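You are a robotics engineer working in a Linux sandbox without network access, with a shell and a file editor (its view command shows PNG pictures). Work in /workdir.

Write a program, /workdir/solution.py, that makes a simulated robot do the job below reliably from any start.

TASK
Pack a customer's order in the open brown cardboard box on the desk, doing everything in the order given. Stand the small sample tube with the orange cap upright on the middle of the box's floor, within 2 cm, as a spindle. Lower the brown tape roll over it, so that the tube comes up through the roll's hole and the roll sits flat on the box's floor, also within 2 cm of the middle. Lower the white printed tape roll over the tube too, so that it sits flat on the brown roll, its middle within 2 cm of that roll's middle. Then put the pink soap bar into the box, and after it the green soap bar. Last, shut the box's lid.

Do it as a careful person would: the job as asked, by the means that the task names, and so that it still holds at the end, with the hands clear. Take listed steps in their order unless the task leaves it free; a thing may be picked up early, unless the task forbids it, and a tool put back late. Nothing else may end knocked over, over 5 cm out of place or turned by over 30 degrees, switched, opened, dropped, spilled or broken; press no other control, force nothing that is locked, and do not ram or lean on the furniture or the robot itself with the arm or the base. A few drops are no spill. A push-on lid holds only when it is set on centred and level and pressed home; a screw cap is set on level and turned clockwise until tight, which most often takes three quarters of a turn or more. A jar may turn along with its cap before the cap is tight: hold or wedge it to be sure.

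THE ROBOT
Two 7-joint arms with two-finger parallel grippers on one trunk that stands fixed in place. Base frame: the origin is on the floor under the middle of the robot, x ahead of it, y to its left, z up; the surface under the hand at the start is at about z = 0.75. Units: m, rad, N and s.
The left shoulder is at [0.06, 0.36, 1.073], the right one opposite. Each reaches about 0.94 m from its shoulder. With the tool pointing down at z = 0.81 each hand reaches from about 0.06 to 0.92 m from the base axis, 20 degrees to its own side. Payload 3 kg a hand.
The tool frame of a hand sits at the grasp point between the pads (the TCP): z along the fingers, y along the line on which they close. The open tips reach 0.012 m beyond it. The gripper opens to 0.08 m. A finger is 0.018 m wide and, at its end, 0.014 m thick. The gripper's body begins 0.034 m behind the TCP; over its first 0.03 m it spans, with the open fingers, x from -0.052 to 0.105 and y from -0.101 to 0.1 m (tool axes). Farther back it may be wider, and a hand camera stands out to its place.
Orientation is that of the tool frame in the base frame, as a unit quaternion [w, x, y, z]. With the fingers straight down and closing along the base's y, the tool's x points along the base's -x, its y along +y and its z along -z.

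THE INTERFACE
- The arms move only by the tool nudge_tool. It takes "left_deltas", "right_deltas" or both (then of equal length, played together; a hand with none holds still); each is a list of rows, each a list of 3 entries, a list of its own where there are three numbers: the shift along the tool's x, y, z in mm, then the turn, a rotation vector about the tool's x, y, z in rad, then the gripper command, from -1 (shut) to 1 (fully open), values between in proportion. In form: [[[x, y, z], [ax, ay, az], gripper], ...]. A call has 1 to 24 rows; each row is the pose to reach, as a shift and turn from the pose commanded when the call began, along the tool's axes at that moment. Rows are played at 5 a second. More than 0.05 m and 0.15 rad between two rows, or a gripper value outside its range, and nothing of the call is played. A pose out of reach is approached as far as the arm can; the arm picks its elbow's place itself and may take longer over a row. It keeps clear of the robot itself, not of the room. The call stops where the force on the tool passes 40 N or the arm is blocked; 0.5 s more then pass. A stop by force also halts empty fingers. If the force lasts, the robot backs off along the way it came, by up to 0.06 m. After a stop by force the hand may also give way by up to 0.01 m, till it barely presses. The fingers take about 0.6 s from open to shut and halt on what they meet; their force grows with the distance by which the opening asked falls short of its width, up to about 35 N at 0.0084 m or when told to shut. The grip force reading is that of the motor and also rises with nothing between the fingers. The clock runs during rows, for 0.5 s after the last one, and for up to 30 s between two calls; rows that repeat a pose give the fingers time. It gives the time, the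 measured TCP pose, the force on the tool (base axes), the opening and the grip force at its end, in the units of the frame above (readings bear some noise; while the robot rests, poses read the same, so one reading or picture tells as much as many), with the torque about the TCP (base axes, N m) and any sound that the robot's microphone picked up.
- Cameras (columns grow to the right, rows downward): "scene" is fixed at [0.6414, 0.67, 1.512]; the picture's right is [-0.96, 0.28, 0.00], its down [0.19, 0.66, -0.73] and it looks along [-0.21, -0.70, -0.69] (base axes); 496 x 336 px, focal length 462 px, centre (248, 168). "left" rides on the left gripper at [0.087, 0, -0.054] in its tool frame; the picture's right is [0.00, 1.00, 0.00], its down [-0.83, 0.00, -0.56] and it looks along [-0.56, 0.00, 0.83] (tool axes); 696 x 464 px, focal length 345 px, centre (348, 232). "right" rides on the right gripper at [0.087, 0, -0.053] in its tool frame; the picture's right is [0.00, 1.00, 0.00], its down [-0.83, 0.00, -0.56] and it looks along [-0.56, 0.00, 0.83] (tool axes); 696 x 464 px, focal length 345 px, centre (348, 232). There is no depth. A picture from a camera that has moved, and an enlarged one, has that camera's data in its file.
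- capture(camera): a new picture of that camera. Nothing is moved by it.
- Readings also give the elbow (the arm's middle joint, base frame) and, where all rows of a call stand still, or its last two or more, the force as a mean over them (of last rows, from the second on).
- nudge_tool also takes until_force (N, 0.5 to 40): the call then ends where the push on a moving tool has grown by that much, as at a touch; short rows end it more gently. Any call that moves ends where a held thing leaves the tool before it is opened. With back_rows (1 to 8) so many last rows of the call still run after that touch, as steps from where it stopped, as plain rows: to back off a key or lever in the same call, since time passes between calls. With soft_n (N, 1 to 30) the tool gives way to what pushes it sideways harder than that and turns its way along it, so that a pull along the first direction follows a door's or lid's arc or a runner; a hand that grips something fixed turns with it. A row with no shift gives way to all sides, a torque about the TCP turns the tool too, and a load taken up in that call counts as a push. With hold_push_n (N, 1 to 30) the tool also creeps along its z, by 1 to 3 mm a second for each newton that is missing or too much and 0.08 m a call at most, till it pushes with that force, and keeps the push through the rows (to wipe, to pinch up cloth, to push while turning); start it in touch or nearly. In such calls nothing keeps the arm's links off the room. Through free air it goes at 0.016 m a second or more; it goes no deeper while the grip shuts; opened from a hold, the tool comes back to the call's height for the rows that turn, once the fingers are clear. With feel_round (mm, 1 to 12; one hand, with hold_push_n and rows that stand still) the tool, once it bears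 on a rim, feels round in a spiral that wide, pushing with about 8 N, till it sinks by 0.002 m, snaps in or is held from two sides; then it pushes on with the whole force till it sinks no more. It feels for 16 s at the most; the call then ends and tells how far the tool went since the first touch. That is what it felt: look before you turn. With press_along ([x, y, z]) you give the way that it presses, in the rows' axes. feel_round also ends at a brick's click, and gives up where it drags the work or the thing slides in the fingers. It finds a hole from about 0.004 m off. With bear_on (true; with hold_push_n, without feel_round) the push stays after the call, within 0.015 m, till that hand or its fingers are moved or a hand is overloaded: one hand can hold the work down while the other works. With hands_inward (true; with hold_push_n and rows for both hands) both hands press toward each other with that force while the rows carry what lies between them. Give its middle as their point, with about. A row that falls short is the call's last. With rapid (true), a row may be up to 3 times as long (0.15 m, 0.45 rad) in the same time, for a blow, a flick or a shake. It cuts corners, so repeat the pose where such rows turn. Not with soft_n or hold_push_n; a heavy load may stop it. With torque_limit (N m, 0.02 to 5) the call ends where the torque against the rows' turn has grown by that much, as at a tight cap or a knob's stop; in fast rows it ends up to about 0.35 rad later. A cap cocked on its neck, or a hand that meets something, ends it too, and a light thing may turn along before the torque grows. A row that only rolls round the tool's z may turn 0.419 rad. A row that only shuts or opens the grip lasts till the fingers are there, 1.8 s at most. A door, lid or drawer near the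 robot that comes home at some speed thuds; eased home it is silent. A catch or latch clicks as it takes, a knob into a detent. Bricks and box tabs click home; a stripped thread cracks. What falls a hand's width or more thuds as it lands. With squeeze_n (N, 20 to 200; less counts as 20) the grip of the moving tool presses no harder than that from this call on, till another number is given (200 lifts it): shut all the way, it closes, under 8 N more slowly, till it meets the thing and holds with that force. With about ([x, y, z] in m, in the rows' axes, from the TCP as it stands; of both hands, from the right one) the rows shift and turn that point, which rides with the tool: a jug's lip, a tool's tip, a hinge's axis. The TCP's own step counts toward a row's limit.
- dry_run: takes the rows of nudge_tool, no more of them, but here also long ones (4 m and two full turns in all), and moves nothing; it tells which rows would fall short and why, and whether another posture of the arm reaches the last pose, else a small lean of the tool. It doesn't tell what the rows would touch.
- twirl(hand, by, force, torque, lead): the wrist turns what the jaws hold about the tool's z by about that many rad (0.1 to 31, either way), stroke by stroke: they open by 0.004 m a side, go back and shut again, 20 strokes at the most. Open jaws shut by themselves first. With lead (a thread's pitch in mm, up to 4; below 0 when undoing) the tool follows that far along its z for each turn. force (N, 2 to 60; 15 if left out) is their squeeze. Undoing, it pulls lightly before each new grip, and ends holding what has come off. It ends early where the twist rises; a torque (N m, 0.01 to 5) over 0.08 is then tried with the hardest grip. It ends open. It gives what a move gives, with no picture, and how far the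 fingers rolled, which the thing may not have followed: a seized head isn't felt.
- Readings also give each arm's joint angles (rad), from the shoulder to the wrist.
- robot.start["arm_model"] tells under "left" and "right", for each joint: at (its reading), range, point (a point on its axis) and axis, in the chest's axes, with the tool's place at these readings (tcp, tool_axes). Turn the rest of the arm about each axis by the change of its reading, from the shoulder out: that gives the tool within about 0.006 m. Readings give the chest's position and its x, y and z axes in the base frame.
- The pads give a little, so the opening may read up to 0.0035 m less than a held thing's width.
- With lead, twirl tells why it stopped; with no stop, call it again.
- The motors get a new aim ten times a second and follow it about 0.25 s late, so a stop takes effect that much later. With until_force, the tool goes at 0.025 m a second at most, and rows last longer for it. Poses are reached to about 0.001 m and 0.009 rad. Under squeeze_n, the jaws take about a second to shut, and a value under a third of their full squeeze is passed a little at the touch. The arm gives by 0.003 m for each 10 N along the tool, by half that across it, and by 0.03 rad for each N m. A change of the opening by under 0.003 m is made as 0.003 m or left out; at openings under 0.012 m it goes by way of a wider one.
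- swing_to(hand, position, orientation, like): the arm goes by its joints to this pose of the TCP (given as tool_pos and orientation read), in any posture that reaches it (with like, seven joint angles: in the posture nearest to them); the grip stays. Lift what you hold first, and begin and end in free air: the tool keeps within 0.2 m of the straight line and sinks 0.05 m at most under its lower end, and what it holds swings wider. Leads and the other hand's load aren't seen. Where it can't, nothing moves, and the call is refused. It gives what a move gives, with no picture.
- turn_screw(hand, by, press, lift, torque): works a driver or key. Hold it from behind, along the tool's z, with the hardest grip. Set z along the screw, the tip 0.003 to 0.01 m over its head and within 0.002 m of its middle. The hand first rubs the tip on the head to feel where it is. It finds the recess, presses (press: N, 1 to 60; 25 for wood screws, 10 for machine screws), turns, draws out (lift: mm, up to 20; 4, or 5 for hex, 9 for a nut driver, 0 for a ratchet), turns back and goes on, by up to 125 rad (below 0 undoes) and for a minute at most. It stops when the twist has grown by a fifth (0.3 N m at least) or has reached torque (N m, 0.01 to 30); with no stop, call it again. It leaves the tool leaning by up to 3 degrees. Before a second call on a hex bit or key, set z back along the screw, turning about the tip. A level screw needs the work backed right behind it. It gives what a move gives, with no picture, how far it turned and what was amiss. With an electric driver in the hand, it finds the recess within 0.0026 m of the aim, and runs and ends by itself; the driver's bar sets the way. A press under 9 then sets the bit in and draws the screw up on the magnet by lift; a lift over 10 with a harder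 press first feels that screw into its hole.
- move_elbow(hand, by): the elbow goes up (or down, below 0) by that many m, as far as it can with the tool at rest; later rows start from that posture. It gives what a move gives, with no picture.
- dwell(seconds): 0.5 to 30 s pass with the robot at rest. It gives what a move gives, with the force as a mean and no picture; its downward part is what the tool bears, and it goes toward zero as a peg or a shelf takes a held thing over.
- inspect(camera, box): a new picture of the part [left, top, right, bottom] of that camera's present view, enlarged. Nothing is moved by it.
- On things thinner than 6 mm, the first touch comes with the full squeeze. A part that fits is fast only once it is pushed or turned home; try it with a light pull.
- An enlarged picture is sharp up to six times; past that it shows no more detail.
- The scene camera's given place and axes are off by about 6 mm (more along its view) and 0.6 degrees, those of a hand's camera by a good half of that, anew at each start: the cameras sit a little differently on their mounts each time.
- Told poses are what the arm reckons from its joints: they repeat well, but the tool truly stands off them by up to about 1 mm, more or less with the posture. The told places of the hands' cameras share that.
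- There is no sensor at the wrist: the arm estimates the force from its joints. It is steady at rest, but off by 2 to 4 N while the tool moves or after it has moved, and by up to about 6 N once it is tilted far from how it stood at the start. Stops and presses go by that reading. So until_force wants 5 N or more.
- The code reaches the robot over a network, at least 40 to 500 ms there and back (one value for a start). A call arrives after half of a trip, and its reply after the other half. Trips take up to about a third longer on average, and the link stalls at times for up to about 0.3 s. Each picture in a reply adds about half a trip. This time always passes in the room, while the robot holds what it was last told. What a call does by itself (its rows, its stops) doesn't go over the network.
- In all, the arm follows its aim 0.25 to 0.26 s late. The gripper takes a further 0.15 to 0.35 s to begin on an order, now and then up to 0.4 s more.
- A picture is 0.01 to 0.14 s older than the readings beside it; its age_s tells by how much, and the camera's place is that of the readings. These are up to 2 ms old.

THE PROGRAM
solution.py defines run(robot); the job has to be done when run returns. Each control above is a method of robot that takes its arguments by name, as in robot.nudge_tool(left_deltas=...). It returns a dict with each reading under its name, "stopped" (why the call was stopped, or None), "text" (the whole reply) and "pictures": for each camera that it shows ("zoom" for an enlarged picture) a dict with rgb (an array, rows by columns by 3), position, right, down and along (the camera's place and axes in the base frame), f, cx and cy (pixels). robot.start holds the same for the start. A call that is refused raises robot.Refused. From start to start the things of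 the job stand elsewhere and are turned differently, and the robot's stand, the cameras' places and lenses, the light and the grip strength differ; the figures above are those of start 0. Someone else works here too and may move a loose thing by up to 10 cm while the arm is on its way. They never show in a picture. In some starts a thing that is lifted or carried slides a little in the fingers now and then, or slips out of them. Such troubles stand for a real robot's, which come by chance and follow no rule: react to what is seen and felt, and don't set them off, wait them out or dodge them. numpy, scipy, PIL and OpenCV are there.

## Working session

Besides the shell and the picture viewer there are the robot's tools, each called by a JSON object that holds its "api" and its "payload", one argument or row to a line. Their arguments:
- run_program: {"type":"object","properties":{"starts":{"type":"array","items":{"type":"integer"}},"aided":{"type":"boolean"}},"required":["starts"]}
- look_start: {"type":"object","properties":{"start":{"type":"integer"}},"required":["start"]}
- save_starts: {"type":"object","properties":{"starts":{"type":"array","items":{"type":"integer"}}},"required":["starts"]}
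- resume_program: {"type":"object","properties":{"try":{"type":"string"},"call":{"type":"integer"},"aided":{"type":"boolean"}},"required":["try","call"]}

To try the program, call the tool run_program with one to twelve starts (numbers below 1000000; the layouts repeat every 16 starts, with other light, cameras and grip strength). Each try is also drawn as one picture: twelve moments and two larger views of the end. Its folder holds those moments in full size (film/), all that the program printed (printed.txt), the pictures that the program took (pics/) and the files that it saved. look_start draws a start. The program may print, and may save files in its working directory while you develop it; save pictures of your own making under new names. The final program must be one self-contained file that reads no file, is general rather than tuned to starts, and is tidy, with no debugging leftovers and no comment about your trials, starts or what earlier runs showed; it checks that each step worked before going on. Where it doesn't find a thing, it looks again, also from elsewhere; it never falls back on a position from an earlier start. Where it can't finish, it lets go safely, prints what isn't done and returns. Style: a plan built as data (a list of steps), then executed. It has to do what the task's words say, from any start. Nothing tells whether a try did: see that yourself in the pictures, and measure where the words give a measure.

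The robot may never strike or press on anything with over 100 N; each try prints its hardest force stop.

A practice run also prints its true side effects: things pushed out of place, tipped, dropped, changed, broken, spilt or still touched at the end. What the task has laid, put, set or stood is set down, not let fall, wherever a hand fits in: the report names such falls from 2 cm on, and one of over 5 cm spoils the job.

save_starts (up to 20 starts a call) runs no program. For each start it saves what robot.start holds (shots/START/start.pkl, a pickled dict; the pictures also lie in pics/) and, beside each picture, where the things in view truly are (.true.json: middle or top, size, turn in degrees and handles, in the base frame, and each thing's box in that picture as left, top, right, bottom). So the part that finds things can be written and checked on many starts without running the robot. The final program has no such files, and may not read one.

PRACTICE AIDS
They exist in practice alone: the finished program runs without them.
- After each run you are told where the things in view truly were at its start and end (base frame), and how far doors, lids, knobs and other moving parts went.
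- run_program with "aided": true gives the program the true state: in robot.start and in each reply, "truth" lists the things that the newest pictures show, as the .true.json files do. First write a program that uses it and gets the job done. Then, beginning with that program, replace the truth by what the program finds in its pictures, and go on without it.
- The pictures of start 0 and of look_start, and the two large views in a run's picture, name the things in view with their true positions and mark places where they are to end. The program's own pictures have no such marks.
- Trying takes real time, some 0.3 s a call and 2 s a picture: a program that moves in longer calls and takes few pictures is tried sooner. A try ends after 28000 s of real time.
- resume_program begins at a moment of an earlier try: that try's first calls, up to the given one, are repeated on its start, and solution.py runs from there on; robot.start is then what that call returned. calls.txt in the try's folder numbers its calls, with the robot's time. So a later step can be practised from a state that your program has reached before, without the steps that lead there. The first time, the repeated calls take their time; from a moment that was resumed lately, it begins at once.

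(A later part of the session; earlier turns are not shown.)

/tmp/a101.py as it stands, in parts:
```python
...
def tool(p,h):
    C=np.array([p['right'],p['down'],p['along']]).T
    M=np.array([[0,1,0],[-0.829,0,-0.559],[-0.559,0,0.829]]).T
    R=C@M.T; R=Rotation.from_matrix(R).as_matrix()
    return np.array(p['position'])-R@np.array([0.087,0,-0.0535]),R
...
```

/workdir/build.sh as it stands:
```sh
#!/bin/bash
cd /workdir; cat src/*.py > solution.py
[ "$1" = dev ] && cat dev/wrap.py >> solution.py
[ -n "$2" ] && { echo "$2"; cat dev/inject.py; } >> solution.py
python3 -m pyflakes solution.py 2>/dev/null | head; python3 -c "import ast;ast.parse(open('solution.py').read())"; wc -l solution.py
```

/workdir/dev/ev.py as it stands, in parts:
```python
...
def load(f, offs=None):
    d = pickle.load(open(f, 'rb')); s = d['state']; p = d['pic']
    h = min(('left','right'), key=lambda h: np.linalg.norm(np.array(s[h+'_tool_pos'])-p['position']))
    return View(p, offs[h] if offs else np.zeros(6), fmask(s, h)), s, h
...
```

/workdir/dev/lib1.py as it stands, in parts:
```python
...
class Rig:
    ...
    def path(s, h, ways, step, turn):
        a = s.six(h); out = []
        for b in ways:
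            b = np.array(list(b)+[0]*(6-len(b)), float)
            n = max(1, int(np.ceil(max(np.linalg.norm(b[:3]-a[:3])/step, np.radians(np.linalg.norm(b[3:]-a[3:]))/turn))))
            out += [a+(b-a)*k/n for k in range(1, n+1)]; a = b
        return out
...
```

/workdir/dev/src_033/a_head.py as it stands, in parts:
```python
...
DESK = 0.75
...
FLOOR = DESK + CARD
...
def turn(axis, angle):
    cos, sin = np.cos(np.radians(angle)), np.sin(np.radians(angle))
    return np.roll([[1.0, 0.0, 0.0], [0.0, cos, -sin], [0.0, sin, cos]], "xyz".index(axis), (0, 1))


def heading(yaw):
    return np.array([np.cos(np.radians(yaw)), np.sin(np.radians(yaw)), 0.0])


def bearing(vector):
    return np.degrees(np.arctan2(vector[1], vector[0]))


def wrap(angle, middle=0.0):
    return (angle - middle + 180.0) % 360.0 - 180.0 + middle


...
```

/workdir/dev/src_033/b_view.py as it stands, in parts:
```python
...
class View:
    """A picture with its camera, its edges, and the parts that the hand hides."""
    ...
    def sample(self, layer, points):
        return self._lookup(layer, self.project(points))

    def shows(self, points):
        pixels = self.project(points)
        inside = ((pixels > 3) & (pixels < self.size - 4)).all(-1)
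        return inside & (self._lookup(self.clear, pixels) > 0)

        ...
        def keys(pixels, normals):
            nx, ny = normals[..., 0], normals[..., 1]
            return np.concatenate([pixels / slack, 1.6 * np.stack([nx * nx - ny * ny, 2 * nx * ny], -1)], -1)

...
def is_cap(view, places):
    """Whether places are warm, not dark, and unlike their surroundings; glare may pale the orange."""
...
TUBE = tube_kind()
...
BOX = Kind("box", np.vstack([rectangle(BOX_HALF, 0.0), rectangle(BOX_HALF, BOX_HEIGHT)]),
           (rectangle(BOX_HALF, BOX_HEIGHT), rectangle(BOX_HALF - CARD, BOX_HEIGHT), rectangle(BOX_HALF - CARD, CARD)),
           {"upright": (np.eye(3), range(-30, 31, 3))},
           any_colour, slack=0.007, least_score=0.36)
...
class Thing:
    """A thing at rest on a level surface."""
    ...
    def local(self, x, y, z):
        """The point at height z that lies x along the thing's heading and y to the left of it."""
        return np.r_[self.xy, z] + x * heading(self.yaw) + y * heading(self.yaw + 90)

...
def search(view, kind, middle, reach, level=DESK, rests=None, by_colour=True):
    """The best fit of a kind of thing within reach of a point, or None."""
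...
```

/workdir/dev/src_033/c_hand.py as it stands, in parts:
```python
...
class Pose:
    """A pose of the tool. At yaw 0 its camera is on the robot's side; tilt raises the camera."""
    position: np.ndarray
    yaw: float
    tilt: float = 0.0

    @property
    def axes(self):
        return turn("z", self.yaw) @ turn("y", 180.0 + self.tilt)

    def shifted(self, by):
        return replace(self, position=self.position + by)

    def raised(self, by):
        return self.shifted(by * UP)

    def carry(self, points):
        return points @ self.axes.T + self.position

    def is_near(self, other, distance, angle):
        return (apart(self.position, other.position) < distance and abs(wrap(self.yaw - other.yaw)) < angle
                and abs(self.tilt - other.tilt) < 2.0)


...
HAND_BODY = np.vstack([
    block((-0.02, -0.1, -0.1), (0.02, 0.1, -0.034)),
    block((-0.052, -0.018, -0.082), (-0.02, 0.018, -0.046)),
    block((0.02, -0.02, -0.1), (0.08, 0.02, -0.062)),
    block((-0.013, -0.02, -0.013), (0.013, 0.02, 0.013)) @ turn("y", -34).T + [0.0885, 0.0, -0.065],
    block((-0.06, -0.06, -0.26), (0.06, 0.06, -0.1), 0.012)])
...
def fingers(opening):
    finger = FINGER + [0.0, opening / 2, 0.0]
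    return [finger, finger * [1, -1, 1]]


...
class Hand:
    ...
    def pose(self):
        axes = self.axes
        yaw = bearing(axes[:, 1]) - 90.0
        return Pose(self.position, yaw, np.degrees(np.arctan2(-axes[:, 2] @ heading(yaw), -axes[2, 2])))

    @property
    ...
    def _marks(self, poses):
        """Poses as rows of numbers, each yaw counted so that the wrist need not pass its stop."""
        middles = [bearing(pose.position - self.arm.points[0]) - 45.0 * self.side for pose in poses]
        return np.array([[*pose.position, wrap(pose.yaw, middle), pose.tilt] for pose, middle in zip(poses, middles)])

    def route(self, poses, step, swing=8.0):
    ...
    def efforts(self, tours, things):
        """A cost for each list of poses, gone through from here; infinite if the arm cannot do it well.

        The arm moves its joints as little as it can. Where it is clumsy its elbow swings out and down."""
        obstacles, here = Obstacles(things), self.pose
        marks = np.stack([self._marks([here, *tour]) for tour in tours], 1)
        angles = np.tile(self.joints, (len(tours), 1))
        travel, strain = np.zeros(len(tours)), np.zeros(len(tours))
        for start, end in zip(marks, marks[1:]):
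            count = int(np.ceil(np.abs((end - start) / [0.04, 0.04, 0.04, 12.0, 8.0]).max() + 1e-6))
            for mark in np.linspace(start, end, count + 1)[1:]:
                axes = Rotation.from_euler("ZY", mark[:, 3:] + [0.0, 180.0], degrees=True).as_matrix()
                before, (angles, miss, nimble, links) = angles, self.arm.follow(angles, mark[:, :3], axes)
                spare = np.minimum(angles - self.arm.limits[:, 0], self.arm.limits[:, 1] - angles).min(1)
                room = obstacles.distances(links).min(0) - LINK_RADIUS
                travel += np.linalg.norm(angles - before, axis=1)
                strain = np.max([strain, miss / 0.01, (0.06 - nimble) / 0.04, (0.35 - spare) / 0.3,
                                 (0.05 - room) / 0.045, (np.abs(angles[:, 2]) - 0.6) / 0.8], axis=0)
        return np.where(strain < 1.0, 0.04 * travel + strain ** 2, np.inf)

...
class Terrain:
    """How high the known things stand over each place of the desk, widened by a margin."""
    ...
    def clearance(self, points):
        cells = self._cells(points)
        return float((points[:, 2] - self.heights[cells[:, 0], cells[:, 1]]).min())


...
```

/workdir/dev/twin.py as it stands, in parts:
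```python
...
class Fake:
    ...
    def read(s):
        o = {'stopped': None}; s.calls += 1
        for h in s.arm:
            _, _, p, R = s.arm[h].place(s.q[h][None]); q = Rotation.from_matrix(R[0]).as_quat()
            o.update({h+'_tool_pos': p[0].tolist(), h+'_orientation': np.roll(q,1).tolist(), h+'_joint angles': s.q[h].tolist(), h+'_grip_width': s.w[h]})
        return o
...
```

{"api": "run_program", "payload": {
  "starts": [0,1,2,3,4,5,6,7,8,9,10,11],
  "aided": true
}}

```text
start 0: the program ran to its end; ended at 68 s after 41 calls; force stops 0; side effects: test tube was dropped, not set down; emulsion sample tube was let fall 8 cm into its place; picture: runs/034_start0/film.png
truly, at the start (base frame, m): emulsion sample tube middle [0.667, 0.027, 0.788], turned 167.0 degrees; toner box top [0.288, -0.098, 0.754], turned 92.0 degrees; brown tape roll middle [0.513, -0.053, 0.774], turned -69.0 degrees; printed tape roll middle [0.502, 0.195, 0.774], turned 122.0 degrees; unstamped soap bar middle [0.69, 0.119, 0.762], turned 119.0 degrees; toner box middle [0.288, -0.098, 0.806], turned 92.0 degrees; unstamped soap bar middle [0.71, -0.086, 0.762], turned 162.0 degrees; toner box lid middle [0.157, -0.102, 0.94], turned to 120.0 degrees (shut 0.0, open 130.0)
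truly, at the end (base frame, m): emulsion sample tube middle [0.293, -0.094, 0.791], turned 153.0 degrees; toner box top [0.287, -0.097, 0.754], turned 92.0 degrees; brown tape roll middle [0.513, -0.053, 0.774], turned -69.0 degrees; printed tape roll middle [0.502, 0.195, 0.774], turned 122.0 degrees; unstamped soap bar middle [0.69, 0.119, 0.762], turned 119.0 degrees; toner box middle [0.287, -0.097, 0.806], turned 92.0 degrees; unstamped soap bar middle [0.71, -0.086, 0.762], turned 162.0 degrees; toner box lid middle [0.156, -0.101, 0.94], turned to 120.3 degrees (shut 0.0, open 130.0); certificate holder middle [0.318, 0.26, 0.752], turned 82.0 degrees; wrapping paper offcut middle [0.6, -0.012, 0.75], its own corners [[0.741, -0.111, 0.75], [0.757, 0.058, 0.75], [0.459, 0.087, 0.75], [0.443, -0.082, 0.75]], 100% lying open
truly, parts that move: toner box lid turns from 0 (shut) to 130 (open) degrees: 120 at the start, 120 to 120.3 on the way, 120.3 at the end
from [0.0, 0.0] to (6,2,z37,a61) up4 (6,4,z40,a61) up8 (6,4,z44,a61) up14 (6,3,z52,a61) up22 (6,4,z58,a61) up35 (6,3,z71,a61) up50 (6,4,z85,a61)

start 1: the program ran to its end; ended at 65 s after 44 calls; force stops 0; side effects: test tube tipped; test tube was dropped, not set down; emulsion sample tube was let fall 13 cm into its place; picture: runs/034_start1/film.png
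truly, at the start (base frame, m): emulsion sample tube middle [0.486, 0.077, 0.788], turned -59.0 degrees; toner box top [0.288, -0.098, 0.754], turned 92.0 degrees; brown tape roll middle [0.527, -0.077, 0.774], turned 46.0 degrees; printed tape roll middle [0.523, 0.227, 0.774], turned -76.0 degrees; unstamped soap bar middle [0.675, 0.102, 0.762], turned -151.0 degrees; toner box middle [0.288, -0.098, 0.806], turned 92.0 degrees; unstamped soap bar middle [0.679, -0.086, 0.762], turned -2.0 degrees; toner box lid middle [0.157, -0.102, 0.94], turned to 120.0 degrees (shut 0.0, open 130.0)
truly, at the end (base frame, m): emulsion sample tube middle [0.313, -0.04, 0.768], turned -89.0 degrees; toner box top [0.288, -0.099, 0.754], turned 92.0 degrees; brown tape roll middle [0.527, -0.077, 0.774], turned 46.0 degrees; printed tape roll middle [0.523, 0.227, 0.774], turned -76.0 degrees; unstamped soap bar middle [0.675, 0.102, 0.762], turned -151.0 degrees; toner box middle [0.288, -0.099, 0.806], turned 92.0 degrees; unstamped soap bar middle [0.679, -0.086, 0.762], turned -2.0 degrees; toner box lid middle [0.156, -0.103, 0.94], turned to 120.2 degrees (shut 0.0, open 130.0); certificate holder middle [0.318, 0.26, 0.752], turned 82.0 degrees; wrapping paper offcut middle [0.6, -0.012, 0.75], its own corners [[0.741, -0.111, 0.75], [0.757, 0.059, 0.75], [0.459, 0.087, 0.75], [0.443, -0.082, 0.75]], 100% lying open; large white wrapping sheet middle [0.622, 0.455, 0.75], its own corners [[0.766, 0.07, 0.75], [0.836, 0.806, 0.75], [0.478, 0.841, 0.751], [0.407, 0.104, 0.75]], 100% lying open
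truly, parts that move: toner box lid turns from 0 (shut) to 130 (open) degrees: 120 at the start, 120 to 120.2 on the way, 120.2 at the end
from [41.0, 34.0] to (28,59,z14,a179) up4 (28,59,z16,a179) up8 (27,60,z20,a178) up14 (28,58,z28,a179) up22 (28,59,z36,a179) up35 (27,59,z48,a178) up50 (28,59,z61,a179)

start 2: the program ran to its end; ended at 79 s after 41 calls; force stops 0; side effects: test tube was dropped, not set down; emulsion sample tube was let fall 6 cm into its place; picture: runs/034_start2/film.png
truly, at the start (base frame, m): emulsion sample tube middle [0.457, 0.075, 0.788], turned 124.0 degrees; toner box top [0.288, -0.098, 0.754], turned 92.0 degrees; brown tape roll middle [0.629, -0.08, 0.774], turned 2.0 degrees; printed tape roll middle [0.496, 0.195, 0.774], turned 176.0 degrees; unstamped soap bar middle [0.729, 0.145, 0.762], turned 2.0 degrees; toner box middle [0.288, -0.098, 0.806], turned 92.0 degrees; unstamped soap bar middle [0.745, -0.089, 0.762], turned 112.0 degrees; toner box lid middle [0.157, -0.102, 0.94], turned to 120.0 degrees (shut 0.0, open 130.0)
truly, at the end (base frame, m): emulsion sample tube middle [0.289, -0.103, 0.791], turned 124.0 degrees; toner box top [0.288, -0.098, 0.754], turned 92.0 degrees; brown tape roll middle [0.629, -0.08, 0.774], turned 2.0 degrees; printed tape roll middle [0.496, 0.195, 0.774], turned 176.0 degrees; unstamped soap bar middle [0.729, 0.145, 0.762], turned 2.0 degrees; toner box middle [0.288, -0.098, 0.806], turned 92.0 degrees; unstamped soap bar middle [0.745, -0.089, 0.762], turned 112.0 degrees; toner box lid middle [0.156, -0.102, 0.94], turned to 120.4 degrees (shut 0.0, open 130.0); wrapping paper offcut middle [0.6, -0.012, 0.75], its own corners [[0.741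, -0.111, 0.75], [0.757, 0.058, 0.75], [0.459, 0.087, 0.75], [0.443, -0.082, 0.75]], 100% lying open
truly, parts that move: toner box lid turns from 0 (shut) to 130 (open) degrees: 120 at the start, 120 to 120.4 on the way, 120.4 at the end; top desk pedestal drawer slides from 0 (shut) to 425 (open) mm: 0 at the start, 0 to 0 on the way, 0 at the end
from [0.0, 0.0] to (0,-5,z37,a32) up4 (0,-5,z39,a32) up8 (0,-5,z45,a32) up14 (0,-4,z52,a32) up22 (0,-5,z58,a32) up35 (0,-5,z69,a32) up50 (-1,-5,z84,a32)

start 3: the program ran to its end; ended at 75 s after 41 calls; force stops 0; side effects: test tube tipped; test tube was dropped, not set down; emulsion sample tube was let fall 13 cm into its place; picture: runs/034_start3/film.png
truly, at the start (base frame, m): emulsion sample tube middle [0.623, 0.07, 0.788], turned -80.0 degrees; brown tape roll middle [0.508, -0.048, 0.774], turned 173.0 degrees; printed tape roll middle [0.516, 0.296, 0.774], turned -20.0 degrees; unstamped soap bar middle [0.722, 0.086, 0.762], turned 122.0 degrees; toner box middle [0.313, -0.032, 0.806], turned 90.0 degrees; unstamped soap bar middle [0.701, -0.094, 0.762], turned 179.0 degrees; toner box lid middle [0.182, -0.032, 0.94], turned to 120.0 degrees (shut 0.0, open 130.0)
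truly, at the end (base frame, m): emulsion sample tube middle [0.331, -0.018, 0.768], turned -91.0 degrees; toner box top [0.31, -0.032, 0.754], turned 90.0 degrees; brown tape roll middle [0.508, -0.048, 0.774], turned 173.0 degrees; printed tape roll middle [0.516, 0.296, 0.774], turned -20.0 degrees; unstamped soap bar middle [0.722, 0.086, 0.762], turned 122.0 degrees; toner box middle [0.31, -0.032, 0.806], turned 90.0 degrees; unstamped soap bar middle [0.701, -0.094, 0.762], turned 179.0 degrees; toner box lid middle [0.178, -0.03, 0.94], turned to 120.3 degrees (shut 0.0, open 130.0); certificate holder middle [0.318, 0.26, 0.752], turned 82.0 degrees; wrapping paper offcut middle [0.6, -0.012, 0.75], its own corners [[0.741, -0.111, 0.75], [0.757, 0.058, 0.75], [0.459, 0.087, 0.75], [0.443, -0.082, 0.75]], 100% lying open; large white wrapping sheet middle [0.622, 0.455, 0.75], its own corners [[0.766, 0.07, 0.75], [0.837, 0.806, 0.75], [0.478, 0.841, 0.751], [0.407, 0.104, 0.75]], 100% lying open
truly, parts that move: toner box lid turns from 0 (shut) to 130 (open) degrees: 120 at the start, 120 to 120.3 on the way, 120.3 at the end; top desk pedestal drawer slides from 0 (shut) to 425 (open) mm: 0 at the start, 0 to 0 on the way, 0 at the end
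from [52.0, 17.0] to (21,16,z14,a0) up4 (20,17,z17,a0) up8 (20,16,z20,a0) up14 (19,15,z28,a179) up22 (20,16,z36,a0) up35 (20,16,z48,a0) up50 (20,16,z62,a0)

start 4: the program ran to its end; ended at 68 s after 40 calls; force stops 0; side effects: test tube was dropped, not set down; emulsion sample tube was let fall 8 cm into its place; picture: runs/034_start4/film.png
truly, at the start (base frame, m): emulsion sample tube middle [0.559, 0.042, 0.788], turned 135.0 degrees; brown tape roll middle [0.535, -0.092, 0.774], turned 72.0 degrees; printed tape roll middle [0.533, 0.176, 0.774], turned -78.0 degrees; unstamped soap bar middle [0.731, 0.146, 0.762], turned 168.0 degrees; toner box middle [0.349, -0.142, 0.806], turned 93.0 degrees; unstamped soap bar middle [0.712, -0.11, 0.762], turned 73.0 degrees; toner box lid middle [0.218, -0.148, 0.94], turned to 120.0 degrees (shut 0.0, open 130.0)
truly, at the end (base frame, m): emulsion sample tube middle [0.372, -0.12, 0.791], turned 136.0 degrees; toner box top [0.349, -0.142, 0.754], turned 93.0 degrees; brown tape roll middle [0.535, -0.092, 0.774], turned 72.0 degrees; printed tape roll middle [0.533, 0.176, 0.774], turned -78.0 degrees; unstamped soap bar middle [0.731, 0.146, 0.762], turned 168.0 degrees; toner box middle [0.349, -0.142, 0.806], turned 93.0 degrees; unstamped soap bar middle [0.712, -0.11, 0.762], turned 73.0 degrees; toner box lid middle [0.218, -0.149, 0.94], turned to 120.3 degrees (shut 0.0, open 130.0); wrapping paper offcut middle [0.6, -0.012, 0.75], its own corners [[0.741, -0.111, 0.75], [0.757, 0.058, 0.75], [0.459, 0.087, 0.75], [0.443, -0.082, 0.75]], 100% lying open; certificate holder middle [0.318, 0.26, 0.752], turned 82.0 degrees
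truly, parts that move: toner box lid turns from 0 (shut) to 130 (open) degrees: 120 at the start, 120 to 120.3 on the way, 120.3 at the end; top desk pedestal drawer slides from 0 (shut) to 425 (open) mm: 0 at the start, 0 to 0 on the way, 0 at the end
from [22.0, 17.0] to (24,20,z37,a42) up4 (26,22,z40,a43) up8 (26,22,z45,a43) up14 (25,21,z53,a43) up22 (26,22,z58,a43) up35 (25,22,z70,a43) up50 (25,21,z86,a43)

start 5: the program ran to its end; ended at 67 s after 41 calls; force stops 0; side effects: test tube was dropped, not set down; emulsion sample tube was let fall 12 cm into its place; picture: runs/034_start5/film.png
truly, at the start (base frame, m): emulsion sample tube middle [0.469, -0.086, 0.788], turned -175.0 degrees; toner box top [0.336, -0.139, 0.754], turned 93.0 degrees; brown tape roll middle [0.58, -0.032, 0.774], turned 126.0 degrees; printed tape roll middle [0.51, 0.329, 0.774], turned -153.0 degrees; unstamped soap bar middle [0.726, 0.083, 0.762], turned 121.0 degrees; toner box middle [0.336, -0.139, 0.806], turned 93.0 degrees; unstamped soap bar middle [0.733, -0.032, 0.762], turned 46.0 degrees; toner box lid middle [0.205, -0.146, 0.94], turned to 120.0 degrees (shut 0.0, open 130.0)
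truly, at the end (base frame, m): emulsion sample tube middle [0.385, -0.118, 0.791], turned -175.0 degrees; toner box top [0.336, -0.14, 0.754], turned 93.0 degrees; brown tape roll middle [0.58, -0.032, 0.774], turned 126.0 degrees; printed tape roll middle [0.51, 0.329, 0.774], turned -153.0 degrees; unstamped soap bar middle [0.726, 0.083, 0.762], turned 121.0 degrees; toner box middle [0.336, -0.14, 0.806], turned 93.0 degrees; unstamped soap bar middle [0.733, -0.032, 0.762], turned 46.0 degrees; toner box lid middle [0.204, -0.146, 0.94], turned to 120.3 degrees (shut 0.0, open 130.0); certificate holder middle [0.318, 0.26, 0.752], turned 82.0 degrees; wrapping paper offcut middle [0.6, -0.012, 0.75], its own corners [[0.741, -0.111, 0.75], [0.757, 0.059, 0.75], [0.459, 0.087, 0.75], [0.443, -0.082, 0.75]], 100% lying open
truly, parts that move: toner box lid turns from 0 (shut) to 130 (open) degrees: 120 at the start, 120 to 120.3 on the way, 120.3 at the end
from [45.0, 15.0] to (50,19,z37,a92) up4 (49,20,z39,a92) up8 (50,19,z44,a92) up14 (50,19,z52,a91) up22 (49,19,z58,a92) up35 (49,20,z70,a92) up50 (49,19,z85,a92)

start 6: the program ran to its end; ended at 71 s after 42 calls; force stops 0; side effects: test tube tipped; test tube was dropped, not set down; emulsion sample tube was let fall 9 cm into its place; picture: runs/034_start6/film.png
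truly, at the start (base frame, m): emulsion sample tube middle [0.447, -0.019, 0.788], turned -106.0 degrees; toner box top [0.288, -0.098, 0.754], turned 92.0 degrees; brown tape roll middle [0.565, -0.033, 0.774], turned 30.0 degrees; printed tape roll middle [0.544, 0.261, 0.774], turned -14.0 degrees; unstamped soap bar middle [0.705, 0.079, 0.762], turned -93.0 degrees; toner box middle [0.288, -0.098, 0.806], turned 92.0 degrees; unstamped soap bar middle [0.707, -0.083, 0.762], turned 6.0 degrees; toner box lid middle [0.157, -0.102, 0.94], turned to 120.0 degrees (shut 0.0, open 130.0)
truly, at the end (base frame, m): emulsion sample tube middle [0.283, -0.015, 0.768], turned -29.0 degrees; toner box top [0.288, -0.098, 0.754], turned 92.0 degrees; brown tape roll middle [0.565, -0.033, 0.774], turned 30.0 degrees; printed tape roll middle [0.544, 0.261, 0.774], turned -14.0 degrees; toner box middle [0.288, -0.098, 0.806], turned 92.0 degrees; unstamped soap bar middle [0.707, -0.083, 0.762], turned 6.0 degrees; toner box lid middle [0.156, -0.102, 0.94], turned to 120.3 degrees (shut 0.0, open 130.0); certificate holder middle [0.318, 0.26, 0.752], turned 82.0 degrees; wrapping paper offcut middle [0.6, -0.012, 0.75], its own corners [[0.741, -0.111, 0.75], [0.757, 0.059, 0.75], [0.459, 0.087, 0.75], [0.443, -0.082, 0.75]], 100% lying open; large white wrapping sheet middle [0.622, 0.455, 0.75], its own corners [[0.766, 0.07, 0.75], [0.836, 0.806, 0.75], [0.478, 0.841, 0.751], [0.407, 0.104, 0.75]], 100% lying open
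truly, parts that move: toner box lid turns from 0 (shut) to 130 (open) degrees: 120 at the start, 120 to 120.3 on the way, 120.3 at the end
from [0.0, 0.0] to (-2,83,z14,a59) up4 (-2,84,z17,a60) up8 (-2,84,z21,a60) up14 (-2,83,z28,a59) up22 (-2,83,z36,a59) up35 (-1,83,z49,a60) up50 (-2,84,z62,a60)

start 7: the program ran to its end; ended at 81 s after 42 calls; force stops 0; side effects: test tube was dropped, not set down; emulsion sample tube was let fall 7 cm into its place; picture: runs/034_start7/film.png
truly, at the start (base frame, m): emulsion sample tube middle [0.575, 0.075, 0.788], turned -162.0 degrees; brown tape roll middle [0.57, -0.034, 0.774], turned 15.0 degrees; printed tape roll middle [0.526, 0.305, 0.774], turned -89.0 degrees; unstamped soap bar middle [0.713, 0.086, 0.762], turned 110.0 degrees; toner box middle [0.317, -0.053, 0.806], turned 88.0 degrees; unstamped soap bar middle [0.741, -0.047, 0.762], turned 59.0 degrees; toner box lid middle [0.186, -0.049, 0.94], turned to 120.0 degrees (shut 0.0, open 130.0)
truly, at the end (base frame, m): emulsion sample tube middle [0.318, -0.051, 0.791], turned 136.0 degrees; toner box top [0.316, -0.052, 0.754], turned 88.0 degrees; brown tape roll middle [0.57, -0.034, 0.774], turned 15.0 degrees; printed tape roll middle [0.526, 0.305, 0.774], turned -89.0 degrees; unstamped soap bar middle [0.713, 0.086, 0.762], turned 110.0 degrees; toner box middle [0.316, -0.052, 0.806], turned 88.0 degrees; unstamped soap bar middle [0.741, -0.047, 0.762], turned 59.0 degrees; toner box lid middle [0.184, -0.047, 0.94], turned to 120.4 degrees (shut 0.0, open 130.0); certificate holder middle [0.318, 0.26, 0.752], turned 82.0 degrees; wrapping paper offcut middle [0.6, -0.012, 0.75], its own corners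 [[0.741, -0.111, 0.75], [0.757, 0.058, 0.75], [0.459, 0.087, 0.75], [0.443, -0.082, 0.75]], 100% lying open
truly, parts that move: toner box lid turns from 0 (shut) to 130 (open) degrees: 120 at the start, 120 to 120.4 on the way, 120.4 at the end
from [0.0, 0.0] to (1,1,z37,a49) up4 (1,2,z39,a48) up8 (1,3,z42,a48) up14 (0,1,z53,a48) up22 (1,3,z58,a48) up35 (1,1,z70,a48) up50 (1,3,z85,a48)

start 8: the program ran to its end; ended at 68 s after 42 calls; force stops 0; side effects: test tube was dropped, not set down; emulsion sample tube was let fall 12 cm into its place; picture: runs/034_start8/film.png
truly, at the start (base frame, m): emulsion sample tube middle [0.556, 0.038, 0.788], turned -134.0 degrees; toner box top [0.288, -0.098, 0.754], turned 92.0 degrees; brown tape roll middle [0.522, -0.078, 0.774], turned 51.0 degrees; printed tape roll middle [0.517, 0.299, 0.774], turned -66.0 degrees; unstamped soap bar middle [0.687, 0.123, 0.762], turned -78.0 degrees; toner box middle [0.288, -0.098, 0.806], turned 92.0 degrees; unstamped soap bar middle [0.677, -0.073, 0.762], turned -45.0 degrees; toner box lid middle [0.157, -0.102, 0.94], turned to 120.0 degrees (shut 0.0, open 130.0)
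truly, at the end (base frame, m): emulsion sample tube middle [0.337, -0.071, 0.791], turned -158.0 degrees; toner box top [0.288, -0.096, 0.754], turned 92.0 degrees; brown tape roll middle [0.522, -0.078, 0.774], turned 51.0 degrees; printed tape roll middle [0.517, 0.299, 0.774], turned -66.0 degrees; unstamped soap bar middle [0.687, 0.123, 0.762], turned -78.0 degrees; toner box middle [0.288, -0.096, 0.806], turned 92.0 degrees; unstamped soap bar middle [0.677, -0.073, 0.762], turned -45.0 degrees; toner box lid middle [0.156, -0.101, 0.94], turned to 120.4 degrees (shut 0.0, open 130.0); certificate holder middle [0.318, 0.26, 0.752], turned 82.0 degrees; wrapping paper offcut middle [0.6, -0.012, 0.75], its own corners [[0.741, -0.111, 0.75], [0.757, 0.058, 0.75], [0.459, 0.087, 0.75], [0.443, -0.082, 0.75]], 100% lying open; large white wrapping sheet middle [0.622, 0.455, 0.75], its own corners [[0.766, 0.069, 0.75], [0.837, 0.806, 0.75], [0.478, 0.841, 0.751], [0.407, 0.104, 0.75]], 100% lying open
truly, parts that move: toner box lid turns from 0 (shut) to 130 (open) degrees: 120 at the start, 120 to 120.4 on the way, 120.4 at the end
from [25.0, 12.0] to (49,23,z37,a110) up4 (49,25,z40,a110) up8 (48,24,z37,a110) up14 (49,25,z40,a110) up22 (48,27,z48,a110) up35 (48,26,z59,a110) up50 (49,27,z73,a110)

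start 9: the program crashed; ended at 42 s after 20 calls; force stops 0; side effects: test tube tipped; toner box is still touched; test tube was dropped, not set down; emulsion sample tube was let fall 13 cm into its place; picture: runs/034_start9/film.png
truly, at the start (base frame, m): emulsion sample tube middle [0.454, -0.057, 0.788], turned 136.0 degrees; brown tape roll middle [0.572, -0.04, 0.774], turned 7.0 degrees; printed tape roll middle [0.548, 0.325, 0.774], turned -7.0 degrees; unstamped soap bar middle [0.546, 0.145, 0.762], turned 160.0 degrees; toner box middle [0.311, -0.102, 0.806], turned 87.0 degrees; unstamped soap bar middle [0.729, -0.089, 0.762], turned 126.0 degrees; toner box lid middle [0.18, -0.095, 0.94], turned to 120.0 degrees (shut 0.0, open 130.0)
truly, at the end (base frame, m): emulsion sample tube middle [0.324, -0.08, 0.771], turned 87.0 degrees; toner box top [0.283, -0.114, 0.757], turned 86.0 degrees; brown tape roll middle [0.572, -0.04, 0.774], turned 7.0 degrees; printed tape roll middle [0.548, 0.325, 0.774], turned -7.0 degrees; unstamped soap bar middle [0.546, 0.145, 0.762], turned 160.0 degrees; toner box middle [0.283, -0.113, 0.809], turned 86.0 degrees; unstamped soap bar middle [0.729, -0.089, 0.762], turned 126.0 degrees; toner box lid middle [0.152, -0.1, 0.943], turned to 120.2 degrees (shut 0.0, open 130.0); certificate holder middle [0.318, 0.26, 0.752], turned 82.0 degrees; wrapping paper offcut middle [0.6, -0.012, 0.75], its own corners [[0.741, -0.111, 0.75], [0.757, 0.058, 0.75], [0.459, 0.087, 0.75], [0.443, -0.082, 0.75]], 100% lying open
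truly, parts that move: toner box lid turns from 0 (shut) to 130 (open) degrees: 120 at the start, 120 to 120.2 on the way, 120.2 at the end; top desk pedestal drawer slides from 0 (shut) to 425 (open) mm: 0 at the start, 0 to 0 on the way, 0 at the end
Traceback (most recent call last):
  File "solution.py", line 1429, in run
    hand.move([grip.raised(up)], 0.004); robot.dwell(seconds=1.0); out += [f"up{up * 1000:.0f}", where(hand.name)[1]]
    ~~~~~~~~~^^^^^^^^^^^^^^^^^^^^^^^^^^
  File "solution.py", line 717, in move
    raise Blocked(f"the {self.name} hand fell short of its pose")
<run_path>.Blocked: the right hand fell short of its pose

start 10: the program ran to its end; ended at 73 s after 42 calls; force stops 0; side effects: test tube was dropped, not set down; emulsion sample tube was let fall 12 cm into its place; picture: runs/034_start10/film.png
truly, at the start (base frame, m): emulsion sample tube middle [0.549, 0.054, 0.788], turned 18.0 degrees; brown tape roll middle [0.579, -0.085, 0.774], turned 83.0 degrees; printed tape roll middle [0.523, 0.264, 0.774], turned -93.0 degrees; unstamped soap bar middle [0.661, 0.113, 0.762], turned -166.0 degrees; toner box middle [0.288, -0.098, 0.806], turned 92.0 degrees; unstamped soap bar middle [0.706, -0.026, 0.762], turned -140.0 degrees; toner box lid middle [0.157, -0.102, 0.94], turned to 120.0 degrees (shut 0.0, open 130.0)
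truly, at the end (base frame, m): emulsion sample tube middle [0.324, -0.078, 0.791], turned 4.0 degrees; toner box top [0.288, -0.098, 0.754], turned 92.0 degrees; brown tape roll middle [0.579, -0.085, 0.774], turned 83.0 degrees; printed tape roll middle [0.523, 0.264, 0.774], turned -93.0 degrees; unstamped soap bar middle [0.661, 0.113, 0.762], turned -166.0 degrees; toner box middle [0.288, -0.098, 0.806], turned 92.0 degrees; unstamped soap bar middle [0.706, -0.026, 0.762], turned -140.0 degrees; toner box lid middle [0.157, -0.103, 0.94], turned to 120.2 degrees (shut 0.0, open 130.0); certificate holder middle [0.318, 0.26, 0.752], turned 82.0 degrees; wrapping paper offcut middle [0.6, -0.012, 0.75], its own corners [[0.741, -0.111, 0.75], [0.757, 0.059, 0.75], [0.459, 0.087, 0.75], [0.443, -0.082, 0.75]], 100% lying open
truly, parts that move: toner box lid turns from 0 (shut) to 130 (open) degrees: 120 at the start, 120 to 120.3 on the way, 120.2 at the end
from [40.0, 22.0] to (36,18,z37,a92) up4 (36,19,z39,a93) up8 (37,19,z44,a93) up14 (35,17,z52,a92) up22 (36,19,z59,a93) up35 (35,18,z70,a93) up50 (35,19,z85,a92)

start 11: the program ran to its end; ended at 66 s after 42 calls; force stops 0; side effects: test tube was dropped, not set down; emulsion sample tube was let fall 12 cm into its place; picture: runs/034_start11/film.png
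truly, at the start (base frame, m): emulsion sample tube middle [0.605, 0.055, 0.788], turned -41.0 degrees; brown tape roll middle [0.479, -0.029, 0.774], turned -78.0 degrees; printed tape roll middle [0.518, 0.288, 0.774], turned -8.0 degrees; unstamped soap bar middle [0.566, 0.175, 0.762], turned -11.0 degrees; toner box middle [0.288, -0.098, 0.806], turned 92.0 degrees; unstamped soap bar middle [0.677, -0.094, 0.762], turned -62.0 degrees; toner box lid middle [0.157, -0.102, 0.94], turned to 120.0 degrees (shut 0.0, open 130.0)
truly, at the end (base frame, m): emulsion sample tube middle [0.305, -0.091, 0.791], turned -56.0 degrees; toner box top [0.289, -0.098, 0.754], turned 92.0 degrees; brown tape roll middle [0.479, -0.029, 0.774], turned -78.0 degrees; printed tape roll middle [0.518, 0.288, 0.774], turned -8.0 degrees; unstamped soap bar middle [0.566, 0.175, 0.762], turned -11.0 degrees; toner box middle [0.289, -0.098, 0.806], turned 92.0 degrees; unstamped soap bar middle [0.677, -0.094, 0.762], turned -62.0 degrees; toner box lid middle [0.157, -0.103, 0.94], turned to 120.2 degrees (shut 0.0, open 130.0); certificate holder middle [0.318, 0.26, 0.752], turned 82.0 degrees; wrapping paper offcut middle [0.6, -0.012, 0.75], its own corners [[0.741, -0.111, 0.75], [0.757, 0.058, 0.75], [0.459, 0.087, 0.75], [0.443, -0.082, 0.75]], 100% lying open; large white wrapping sheet middle [0.622, 0.455, 0.75], its own corners [[0.766, 0.069, 0.75], [0.837, 0.806, 0.75], [0.478, 0.841, 0.751], [0.407, 0.104, 0.75]], 100% lying open
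truly, parts that move: toner box lid turns from 0 (shut) to 130 (open) degrees: 120 at the start, 120 to 120.2 on the way, 120.2 at the end
from [17.0, 7.0] to (16,6,z37,a32) up4 (16,6,z39,a32) up8 (17,6,z44,a32) up14 (17,6,z51,a32) up22 (16,7,z58,a32) up35 (16,6,z70,a32) up50 (17,7,z85,a32)
```

```bash
cd /workdir && ./build.sh && cat runs/033_start114/pics/042_left.json; cat > dev/inpic.py <<'EOF'
import sys; sys.path.insert(0,'/workdir/dev')
from ev import *
import json
from PIL import Image
def pic(path):
    d=json.load(open(path+'.json')); d=d.get('camera',d) if isinstance(d.get('camera'),dict) else d
    d['rgb']=np.array(Image.open(path+'.png').convert('RGB')); return d
if __name__=='__main__':
  for run,true in (('033_start114',(0.328,-0.043)),('033_start121',(0.324,-0.057))):
    for f in sorted(glob.glob(f'/workdir/runs/{run}/pics/*_left.png'))[4:30]:
        v=View(pic(f[:-4])); 
        if not v.shows(np.r_[true,FLOOR+0.02][None])[0]: print(f[-12:],'not in view'); continue
        a=search(v,TUBE,true,0.12,DESK); b=search(v,TUBE,true,0.05,FLOOR,['lying'],by_colour=False)
        s=lambda t:'None' if t is None else f'{t.rest[:3]} s={t.score:.2f} off={np.round((t.middle-true)*1000)} yaw {t.yaw%360:.0f}'
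        top=np.r_[b.xy,b.top][None]
        print(f[-12:],np.round(v.position,2).tolist(),s(a),'|',s(b),'cap',is_cap(v,top),'w %.2f l %.2f'%(v.sample(v.warmth,top)[0],v.sample(v.light,top)[0]))
EOF
python3 dev/inpic.py
```

```text
1393 solution.py
{"position": [0.2542, -0.0986, 1.0476], "right": [0.0019, 1.0, 0.0009], "down": [0.9923, -0.002, 0.1245], "along": [0.1245, 0.0007, -0.9923], "f": 344.8, "cx": 348.0, "cy": 232.0, "age_s": 0.029}038_left.png [0.27, -0.1, 1.11] lyi s=0.43 off=[-6. -7.] yaw 242 | lyi s=0.72 off=[-3. -0.] yaw 61 cap [False] w 2.21 l -0.61
042_left.png [0.25, -0.1, 1.05] lyi s=0.61 off=[-1.  1.] yaw 62 | lyi s=0.67 off=[-2.  0.] yaw 61 cap [ True] w 2.26 l -0.54
046_left.png [0.27, -0.1, 1.11] lyi s=0.43 off=[-4.  1.] yaw 69 | lyi s=0.74 off=[-3. -0.] yaw 61 cap [False] w 2.17 l -0.65
050_left.png [0.27, -0.08, 1.11] lyi s=0.44 off=[-4.  1.] yaw 69 | lyi s=0.75 off=[-3. -1.] yaw 61 cap [False] w 2.19 l -0.68
054_left.png [0.31, -0.02, 1.05] lyi s=0.44 off=[-10. -14.] yaw 61 | lyi s=0.72 off=[-3. -1.] yaw 61 cap [False] w 2.14 l -0.83
058_left.png not in view
062_left.png not in view
066_left.png [0.47, -0.14, 1.05] upr s=0.35 off=[25. 84.] yaw 0 | lyi s=0.25 off=[-31. -74.] yaw 93 cap [False] w 0.95 l -0.48
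070_left.png not in view
074_left.png not in view
077_left.png not in view
081_left.png not in view
084_left.png not in view
088_left.png [0.29, 0.17, 1.05] upr s=0.29 off=[33. 74.] yaw 0 | lyi s=0.27 off=[ -7. -78.] yaw 97 cap [ True] w 0.78 l -0.49
092_left.png [0.26, -0.08, 1.05] lyi s=0.65 off=[-0.  2.] yaw 60 | lyi s=0.73 off=[-1.  1.] yaw 61 cap [ True] w 2.19 l -0.48
096_left.png [0.27, -0.1, 1.11] lyi s=0.44 off=[-4.  1.] yaw 68 | lyi s=0.73 off=[-3.  0.] yaw 61 cap [ True] w 2.26 l -0.59
100_left.png [0.27, -0.08, 1.11] lyi s=0.40 off=[-7. -8.] yaw 242 | lyi s=0.75 off=[-3. -1.] yaw 61 cap [False] w 2.12 l -0.71
103_left.png [0.31, -0.02, 1.05] upr s=0.35 off=[-19. -11.] yaw 0 | lyi s=0.72 off=[-4. -1.] yaw 61 cap [False] w 2.15 l -0.82
107_left.png not in view
110_left.png not in view
114_left.png [0.47, -0.14, 1.05] upr s=0.37 off=[21. 90.] yaw 0 | lyi s=0.23 off=[-2. 83.] yaw 283 cap [ True] w 0.77 l -0.35
118_left.png not in view
121_left.png not in view
124_left.png not in view
128_left.png not in view
131_left.png not in view
039_left.png [0.3, -0.1, 1.11] upr s=0.25 off=[-65.  57.] yaw 0 | lyi s=0.51 off=[ 47. -44.] yaw 87 cap [False] w 1.50 l -1.04
044_left.png [0.42, -0.06, 1.05] upr s=0.21 off=[ -5. -16.] yaw 0 | lyi s=0.26 off=[37.  1.] yaw 109 cap [False] w 1.23 l -0.99
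048_left.png not in view
066_left.png [0.3, -0.1, 1.11] lyi s=0.70 off=[ 1. -1.] yaw 73 | lyi s=0.71 off=[ 1. -2.] yaw 73 cap [ True] w 1.13 l 0.26
070_left.png [0.27, -0.1, 1.05] lyi s=0.70 off=[ 2. -1.] yaw 72 | lyi s=0.71 off=[ 1. -2.] yaw 72 cap [ True] w 1.16 l 0.37
074_left.png [0.3, -0.1, 1.11] lyi s=0.71 off=[ 1. -1.] yaw 73 | lyi s=0.71 off=[ 1. -1.] yaw 73 cap [ True] w 1.22 l 0.25
078_left.png [0.3, -0.08, 1.11] lyi s=0.69 off=[ 1. -1.] yaw 73 | lyi s=0.69 off=[ 1. -2.] yaw 73 cap [ True] w 1.12 l 0.22
082_left.png [0.3, -0.03, 1.05] lyi s=0.62 off=[ 1. -2.] yaw 73 | lyi s=0.66 off=[ 0. -2.] yaw 73 cap [ True] w 1.22 l 0.14
086_left.png [0.29, -0.1, 1.11] lyi s=0.73 off=[ 1. -1.] yaw 73 | lyi s=0.72 off=[ 1. -1.] yaw 73 cap [ True] w 1.25 l 0.26
090_left.png [0.3, -0.08, 1.11] lyi s=0.67 off=[ 1. -1.] yaw 73 | lyi s=0.67 off=[ 1. -2.] yaw 73 cap [ True] w 1.14 l 0.21
094_left.png [0.29, -0.03, 1.05] lyi s=0.62 off=[ 1. -2.] yaw 73 | lyi s=0.66 off=[ 0. -2.] yaw 73 cap [ True] w 1.15 l 0.14
098_left.png [0.3, -0.1, 1.11] lyi s=0.72 off=[ 1. -1.] yaw 73 | lyi s=0.71 off=[ 1. -1.] yaw 73 cap [ True] w 1.23 l 0.26
102_left.png [0.3, -0.08, 1.11] lyi s=0.68 off=[ 1. -2.] yaw 73 | lyi s=0.69 off=[ 1. -2.] yaw 73 cap [ True] w 1.13 l 0.21
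105_left.png [0.3, -0.03, 1.05] lyi s=0.62 off=[ 1. -2.] yaw 73 | lyi s=0.67 off=[ 0. -2.] yaw 73 cap [ True] w 1.23 l 0.13
109_left.png [0.3, -0.1, 1.11] lyi s=0.71 off=[ 1. -1.] yaw 73 | lyi s=0.70 off=[ 1. -2.] yaw 73 cap [ True] w 1.16 l 0.26
113_left.png [0.3, -0.08, 1.11] lyi s=0.69 off=[ 1. -1.] yaw 73 | lyi s=0.70 off=[ 1. -2.] yaw 73 cap [ True] w 1.10 l 0.21
116_left.png [0.3, -0.03, 1.05] lyi s=0.63 off=[ 1. -2.] yaw 72 | lyi s=0.68 off=[ 0. -2.] yaw 73 cap [ True] w 1.16 l 0.13
120_left.png [0.3, -0.1, 1.11] lyi s=0.72 off=[ 1. -1.] yaw 73 | lyi s=0.71 off=[ 1. -2.] yaw 73 cap [ True] w 1.16 l 0.26
124_left.png [0.3, -0.08, 1.11] lyi s=0.69 off=[ 1. -2.] yaw 73 | lyi s=0.69 off=[ 1. -2.] yaw 73 cap [ True] w 1.16 l 0.21
127_left.png [0.3, -0.03, 1.05] lyi s=0.63 off=[ 1. -2.] yaw 73 | lyi s=0.66 off=[ 0. -2.] yaw 73 cap [ True] w 1.13 l 0.14
131_left.png [0.3, -0.1, 1.11] lyi s=0.71 off=[ 1. -1.] yaw 73 | lyi s=0.70 off=[ 1. -1.] yaw 73 cap [ True] w 1.26 l 0.25
134_left.png [0.3, -0.08, 1.11] lyi s=0.68 off=[ 1. -2.] yaw 73 | lyi s=0.69 off=[ 1. -2.] yaw 73 cap [ True] w 1.21 l 0.21
```

```bash
cd /workdir && python3 - <<'EOF'
import re
def sub(f,a,b):
    s=open(f).read(); assert s.count(a)==1,(f,a,s.count(a)); open(f,'w').write(s.replace(a,b))
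f='src/c_hand.py'
sub(f,'''    """A pose of the tool. At yaw 0 its camera is on the robot's side; tilt raises the camera."""
    position: np.ndarray
    yaw: float
    tilt: float = 0.0

    @property
    def axes(self):
        return turn("z", self.yaw) @ turn("y", 180.0 + self.tilt)
''','''    """A pose of the tool. At yaw 0 its camera is on the robot's side; tilt raises the camera, roll the left end."""
    position: np.ndarray
    yaw: float
    tilt: float = 0.0
    roll: float = 0.0

    @property
    def axes(self):
        return turn("z", self.yaw) @ turn("x", self.roll) @ turn("y", 180.0 + self.tilt)
''')
sub(f,"and abs(self.tilt - other.tilt) < 2.0)","and abs(self.tilt - other.tilt) < 2.0 and abs(self.roll - other.roll) < 2.0)")
sub(f,'''        axes = self.axes
        yaw = bearing(axes[:, 1]) - 90.0
        return Pose(self.position, yaw, np.degrees(np.arctan2(-axes[:, 2] @ heading(yaw), -axes[2, 2])))
''','''        yaw, roll, tilt = Rotation.from_matrix(self.axes @ turn("y", 180.0)).as_euler("ZXY", degrees=True)
        return Pose(self.position, yaw, tilt, roll)
''')
sub(f,'''        return np.array([[*pose.position, wrap(pose.yaw, middle), pose.tilt] for pose, middle in zip(poses, middles)])
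''','''        return np.array([[*pose.position, wrap(pose.yaw, middle), pose.tilt, pose.roll]
                         for pose, middle in zip(poses, middles)])
''')
sub(f,"[0.04, 0.04, 0.04, 12.0, 8.0]","[0.04, 0.04, 0.04, 12.0, 8.0, 8.0]")
sub(f,'Rotation.from_euler("ZY", mark[:, 3:] + [0.0, 180.0], degrees=True)','Rotation.from_euler("ZXY", mark[:, [3, 5, 4]] + [0.0, 0.0, 180.0], degrees=True)')
EOF
cat > dev/reach.py <<'EOF'
import sys; sys.path.insert(0,'/workdir/dev')
from ev import *
box=Thing(BOX,'upright',np.array([0.3,-0.1]),0.0); T=Terrain([box],0.004,0.0)
print(len(HAND_BODY))
def ok(p,op):
    P=p.carry(np.vstack([HAND_BODY,*fingers(op)])); return T.clearance(P)>=0.001 and P[:,2].min()>FLOOR+0.002
def tip(p):
    P=p.carry(np.vstack(fingers(0.0))); return P[P[:,2]<P[:,2].min()+0.0015].mean(0)
for h in (0.025,0.015):
  print('tip height',h)
  for x in np.arange(-0.07,0.071,0.02):
    best=(-1,)
    for yaw,tilt,roll in product(range(0,360,15),(0,15,30,45),(-36,-30,-24,-18,-12,0,12,18,24,30,36)):
        if abs(heading(yaw)[0])<0.7 or (yaw>90 and yaw<270 and x>0.02 and 0): continue
        p=Pose(np.zeros(3),yaw,tilt,roll); p=p.shifted(-tip(p))
        y=max(best[0],-0.005)+0.005
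        while y<0.14 and ok(p.shifted(box.local(x,y,FLOOR+h)),0.0): best=(y,yaw,tilt,roll); y+=0.005
    print('  x %.2f'%x,np.round(best[0],3),best[1:])
EOF
time python3 dev/reach.py
```

```text
2956
tip height 0.025
  x -0.07 -1 ()
  x -0.05 -1 ()
  x -0.03 -1 ()
  x -0.01 -1 ()
  x 0.01 -1 ()
  x 0.03 0.065 (195, 30, -30)
  x 0.05 0.03 (180, 30, -18)
  x 0.07 -1 ()
tip height 0.015
  x -0.07 -1 ()
  x -0.05 -1 ()
  x -0.03 -1 ()
  x -0.01 -1 ()
  x 0.01 -1 ()
  x 0.03 -1 ()
  x 0.05 0.03 (180, 30, -12)
  x 0.07 -1 ()
real	0m4.045s
user	0m4.146s
sys	0m0.052s
```

```bash
cd /workdir && python3 - <<'EOF'
import json,glob,pickle,numpy as np
d=json.load(open(glob.glob('/workdir/shots/0/**/*scene*.true.json',recursive=True)[0]))
print(d.keys())
for t in d['things']: print({k:v for k,v in t.items() if k not in('box_px','box')})
s=pickle.load(open('shots/0/start.pkl','rb')); print(s['arm_model']['left']['range'])
EOF
```

```text
dict_keys(['time_s', 'things'])
{'name': 'emulsion sample tube', 'centre': [0.667, 0.027, 0.788], 'size': [0.029, 0.029, 0.075], 'yaw': 167.0, 'tilt': 0, 'foot_top_z': [0.75, 0.825]}
{'name': 'toner box', 'top': [0.288, -0.098, 0.754], 'size': [0.27, 0.156], 'yaw': 92.0}
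{'name': 'brown tape roll', 'centre': [0.513, -0.053, 0.774], 'size': [0.116, 0.116, 0.048], 'yaw': -69.0, 'tilt': 0, 'foot_top_z': [0.75, 0.798]}
{'name': 'printed tape roll', 'centre': [0.502, 0.195, 0.774], 'size': [0.116, 0.116, 0.048], 'yaw': 122.0, 'tilt': 0, 'foot_top_z': [0.75, 0.798]}
{'name': 'unstamped soap bar', 'centre': [0.69, 0.119, 0.762], 'size': [0.076, 0.052, 0.024], 'yaw': 119.0, 'tilt': 0, 'foot_top_z': [0.75, 0.774]}
{'name': 'toner box', 'centre': [0.288, -0.098, 0.806], 'size': [0.284, 0.17, 0.113], 'yaw': 92.0, 'tilt': 0, 'foot_top_z': [0.75, 0.863]}
{'name': 'unstamped soap bar', 'centre': [0.71, -0.086, 0.762], 'size': [0.076, 0.052, 0.024], 'yaw': 162.0, 'tilt': 0, 'foot_top_z': [0.75, 0.774]}
{'name': 'toner box lid', 'centre': [0.157, -0.102, 0.94], 'handles': [[0.107, -0.024, 1.023]], 'moves': 'turns', 'axis': [0.03, -1.0, 0.0], 'pivot': [0.203, -0.101, 0.863], 'now': 120.0, 'shut_open': [0.0, 130.0]}
[[-2.86234, 2.86234], [-1.72788, 1.72788], [-2.86234, 2.86234], [0.10472, 3.03687], [-2.86234, 2.86234], [-0.57596, 3.12414], [-3.64774, 2.07694]]
```

{"api": "look_start", "payload": {
  "start": 3
}}

```text
t: 0.0
left_tool_pos: [0.6182, 0.2797, 1.1753]
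left_orientation: [0.0, -0.001, 1.0, 0.0]
left_force: [0.0, 0.0, 0.0]
left_wrist_torque: [0.0, 0.0, 0.0]
left_grip_width: 0.0799
left_gripper_force: 0.0
left_joint angles: [0.061, 0.002, 0.082, 1.798, 0.0, 1.342, 0.145]
left_elbow: [0.142, 0.3481, 1.3889]
right_tool_pos: [0.4975, -0.2052, 1.2522]
right_orientation: [0.0, 0.0, 1.0, -0.001]
right_force: [0.0, 0.0, 0.0]
right_wrist_torque: [0.0, 0.0, 0.0]
right_grip_width: 0.0799
right_gripper_force: 0.2
right_joint angles: [0.129, -0.298, 0.176, 1.922, 0.051, 1.513, 0.295]
right_elbow: [0.0431, -0.3479, 1.3991]
chest position: [-0.0, -0.0, 1.073]
chest axes: [[1.0, 0.0, 0.0], [0.0, 1.0, 0.0], [0.0, 0.0, 1.0]]
pictures: runs/035_start3/pics/000_scene.png, runs/035_start3/pics/000_right.png, runs/035_start3/pics/000_left.png
```

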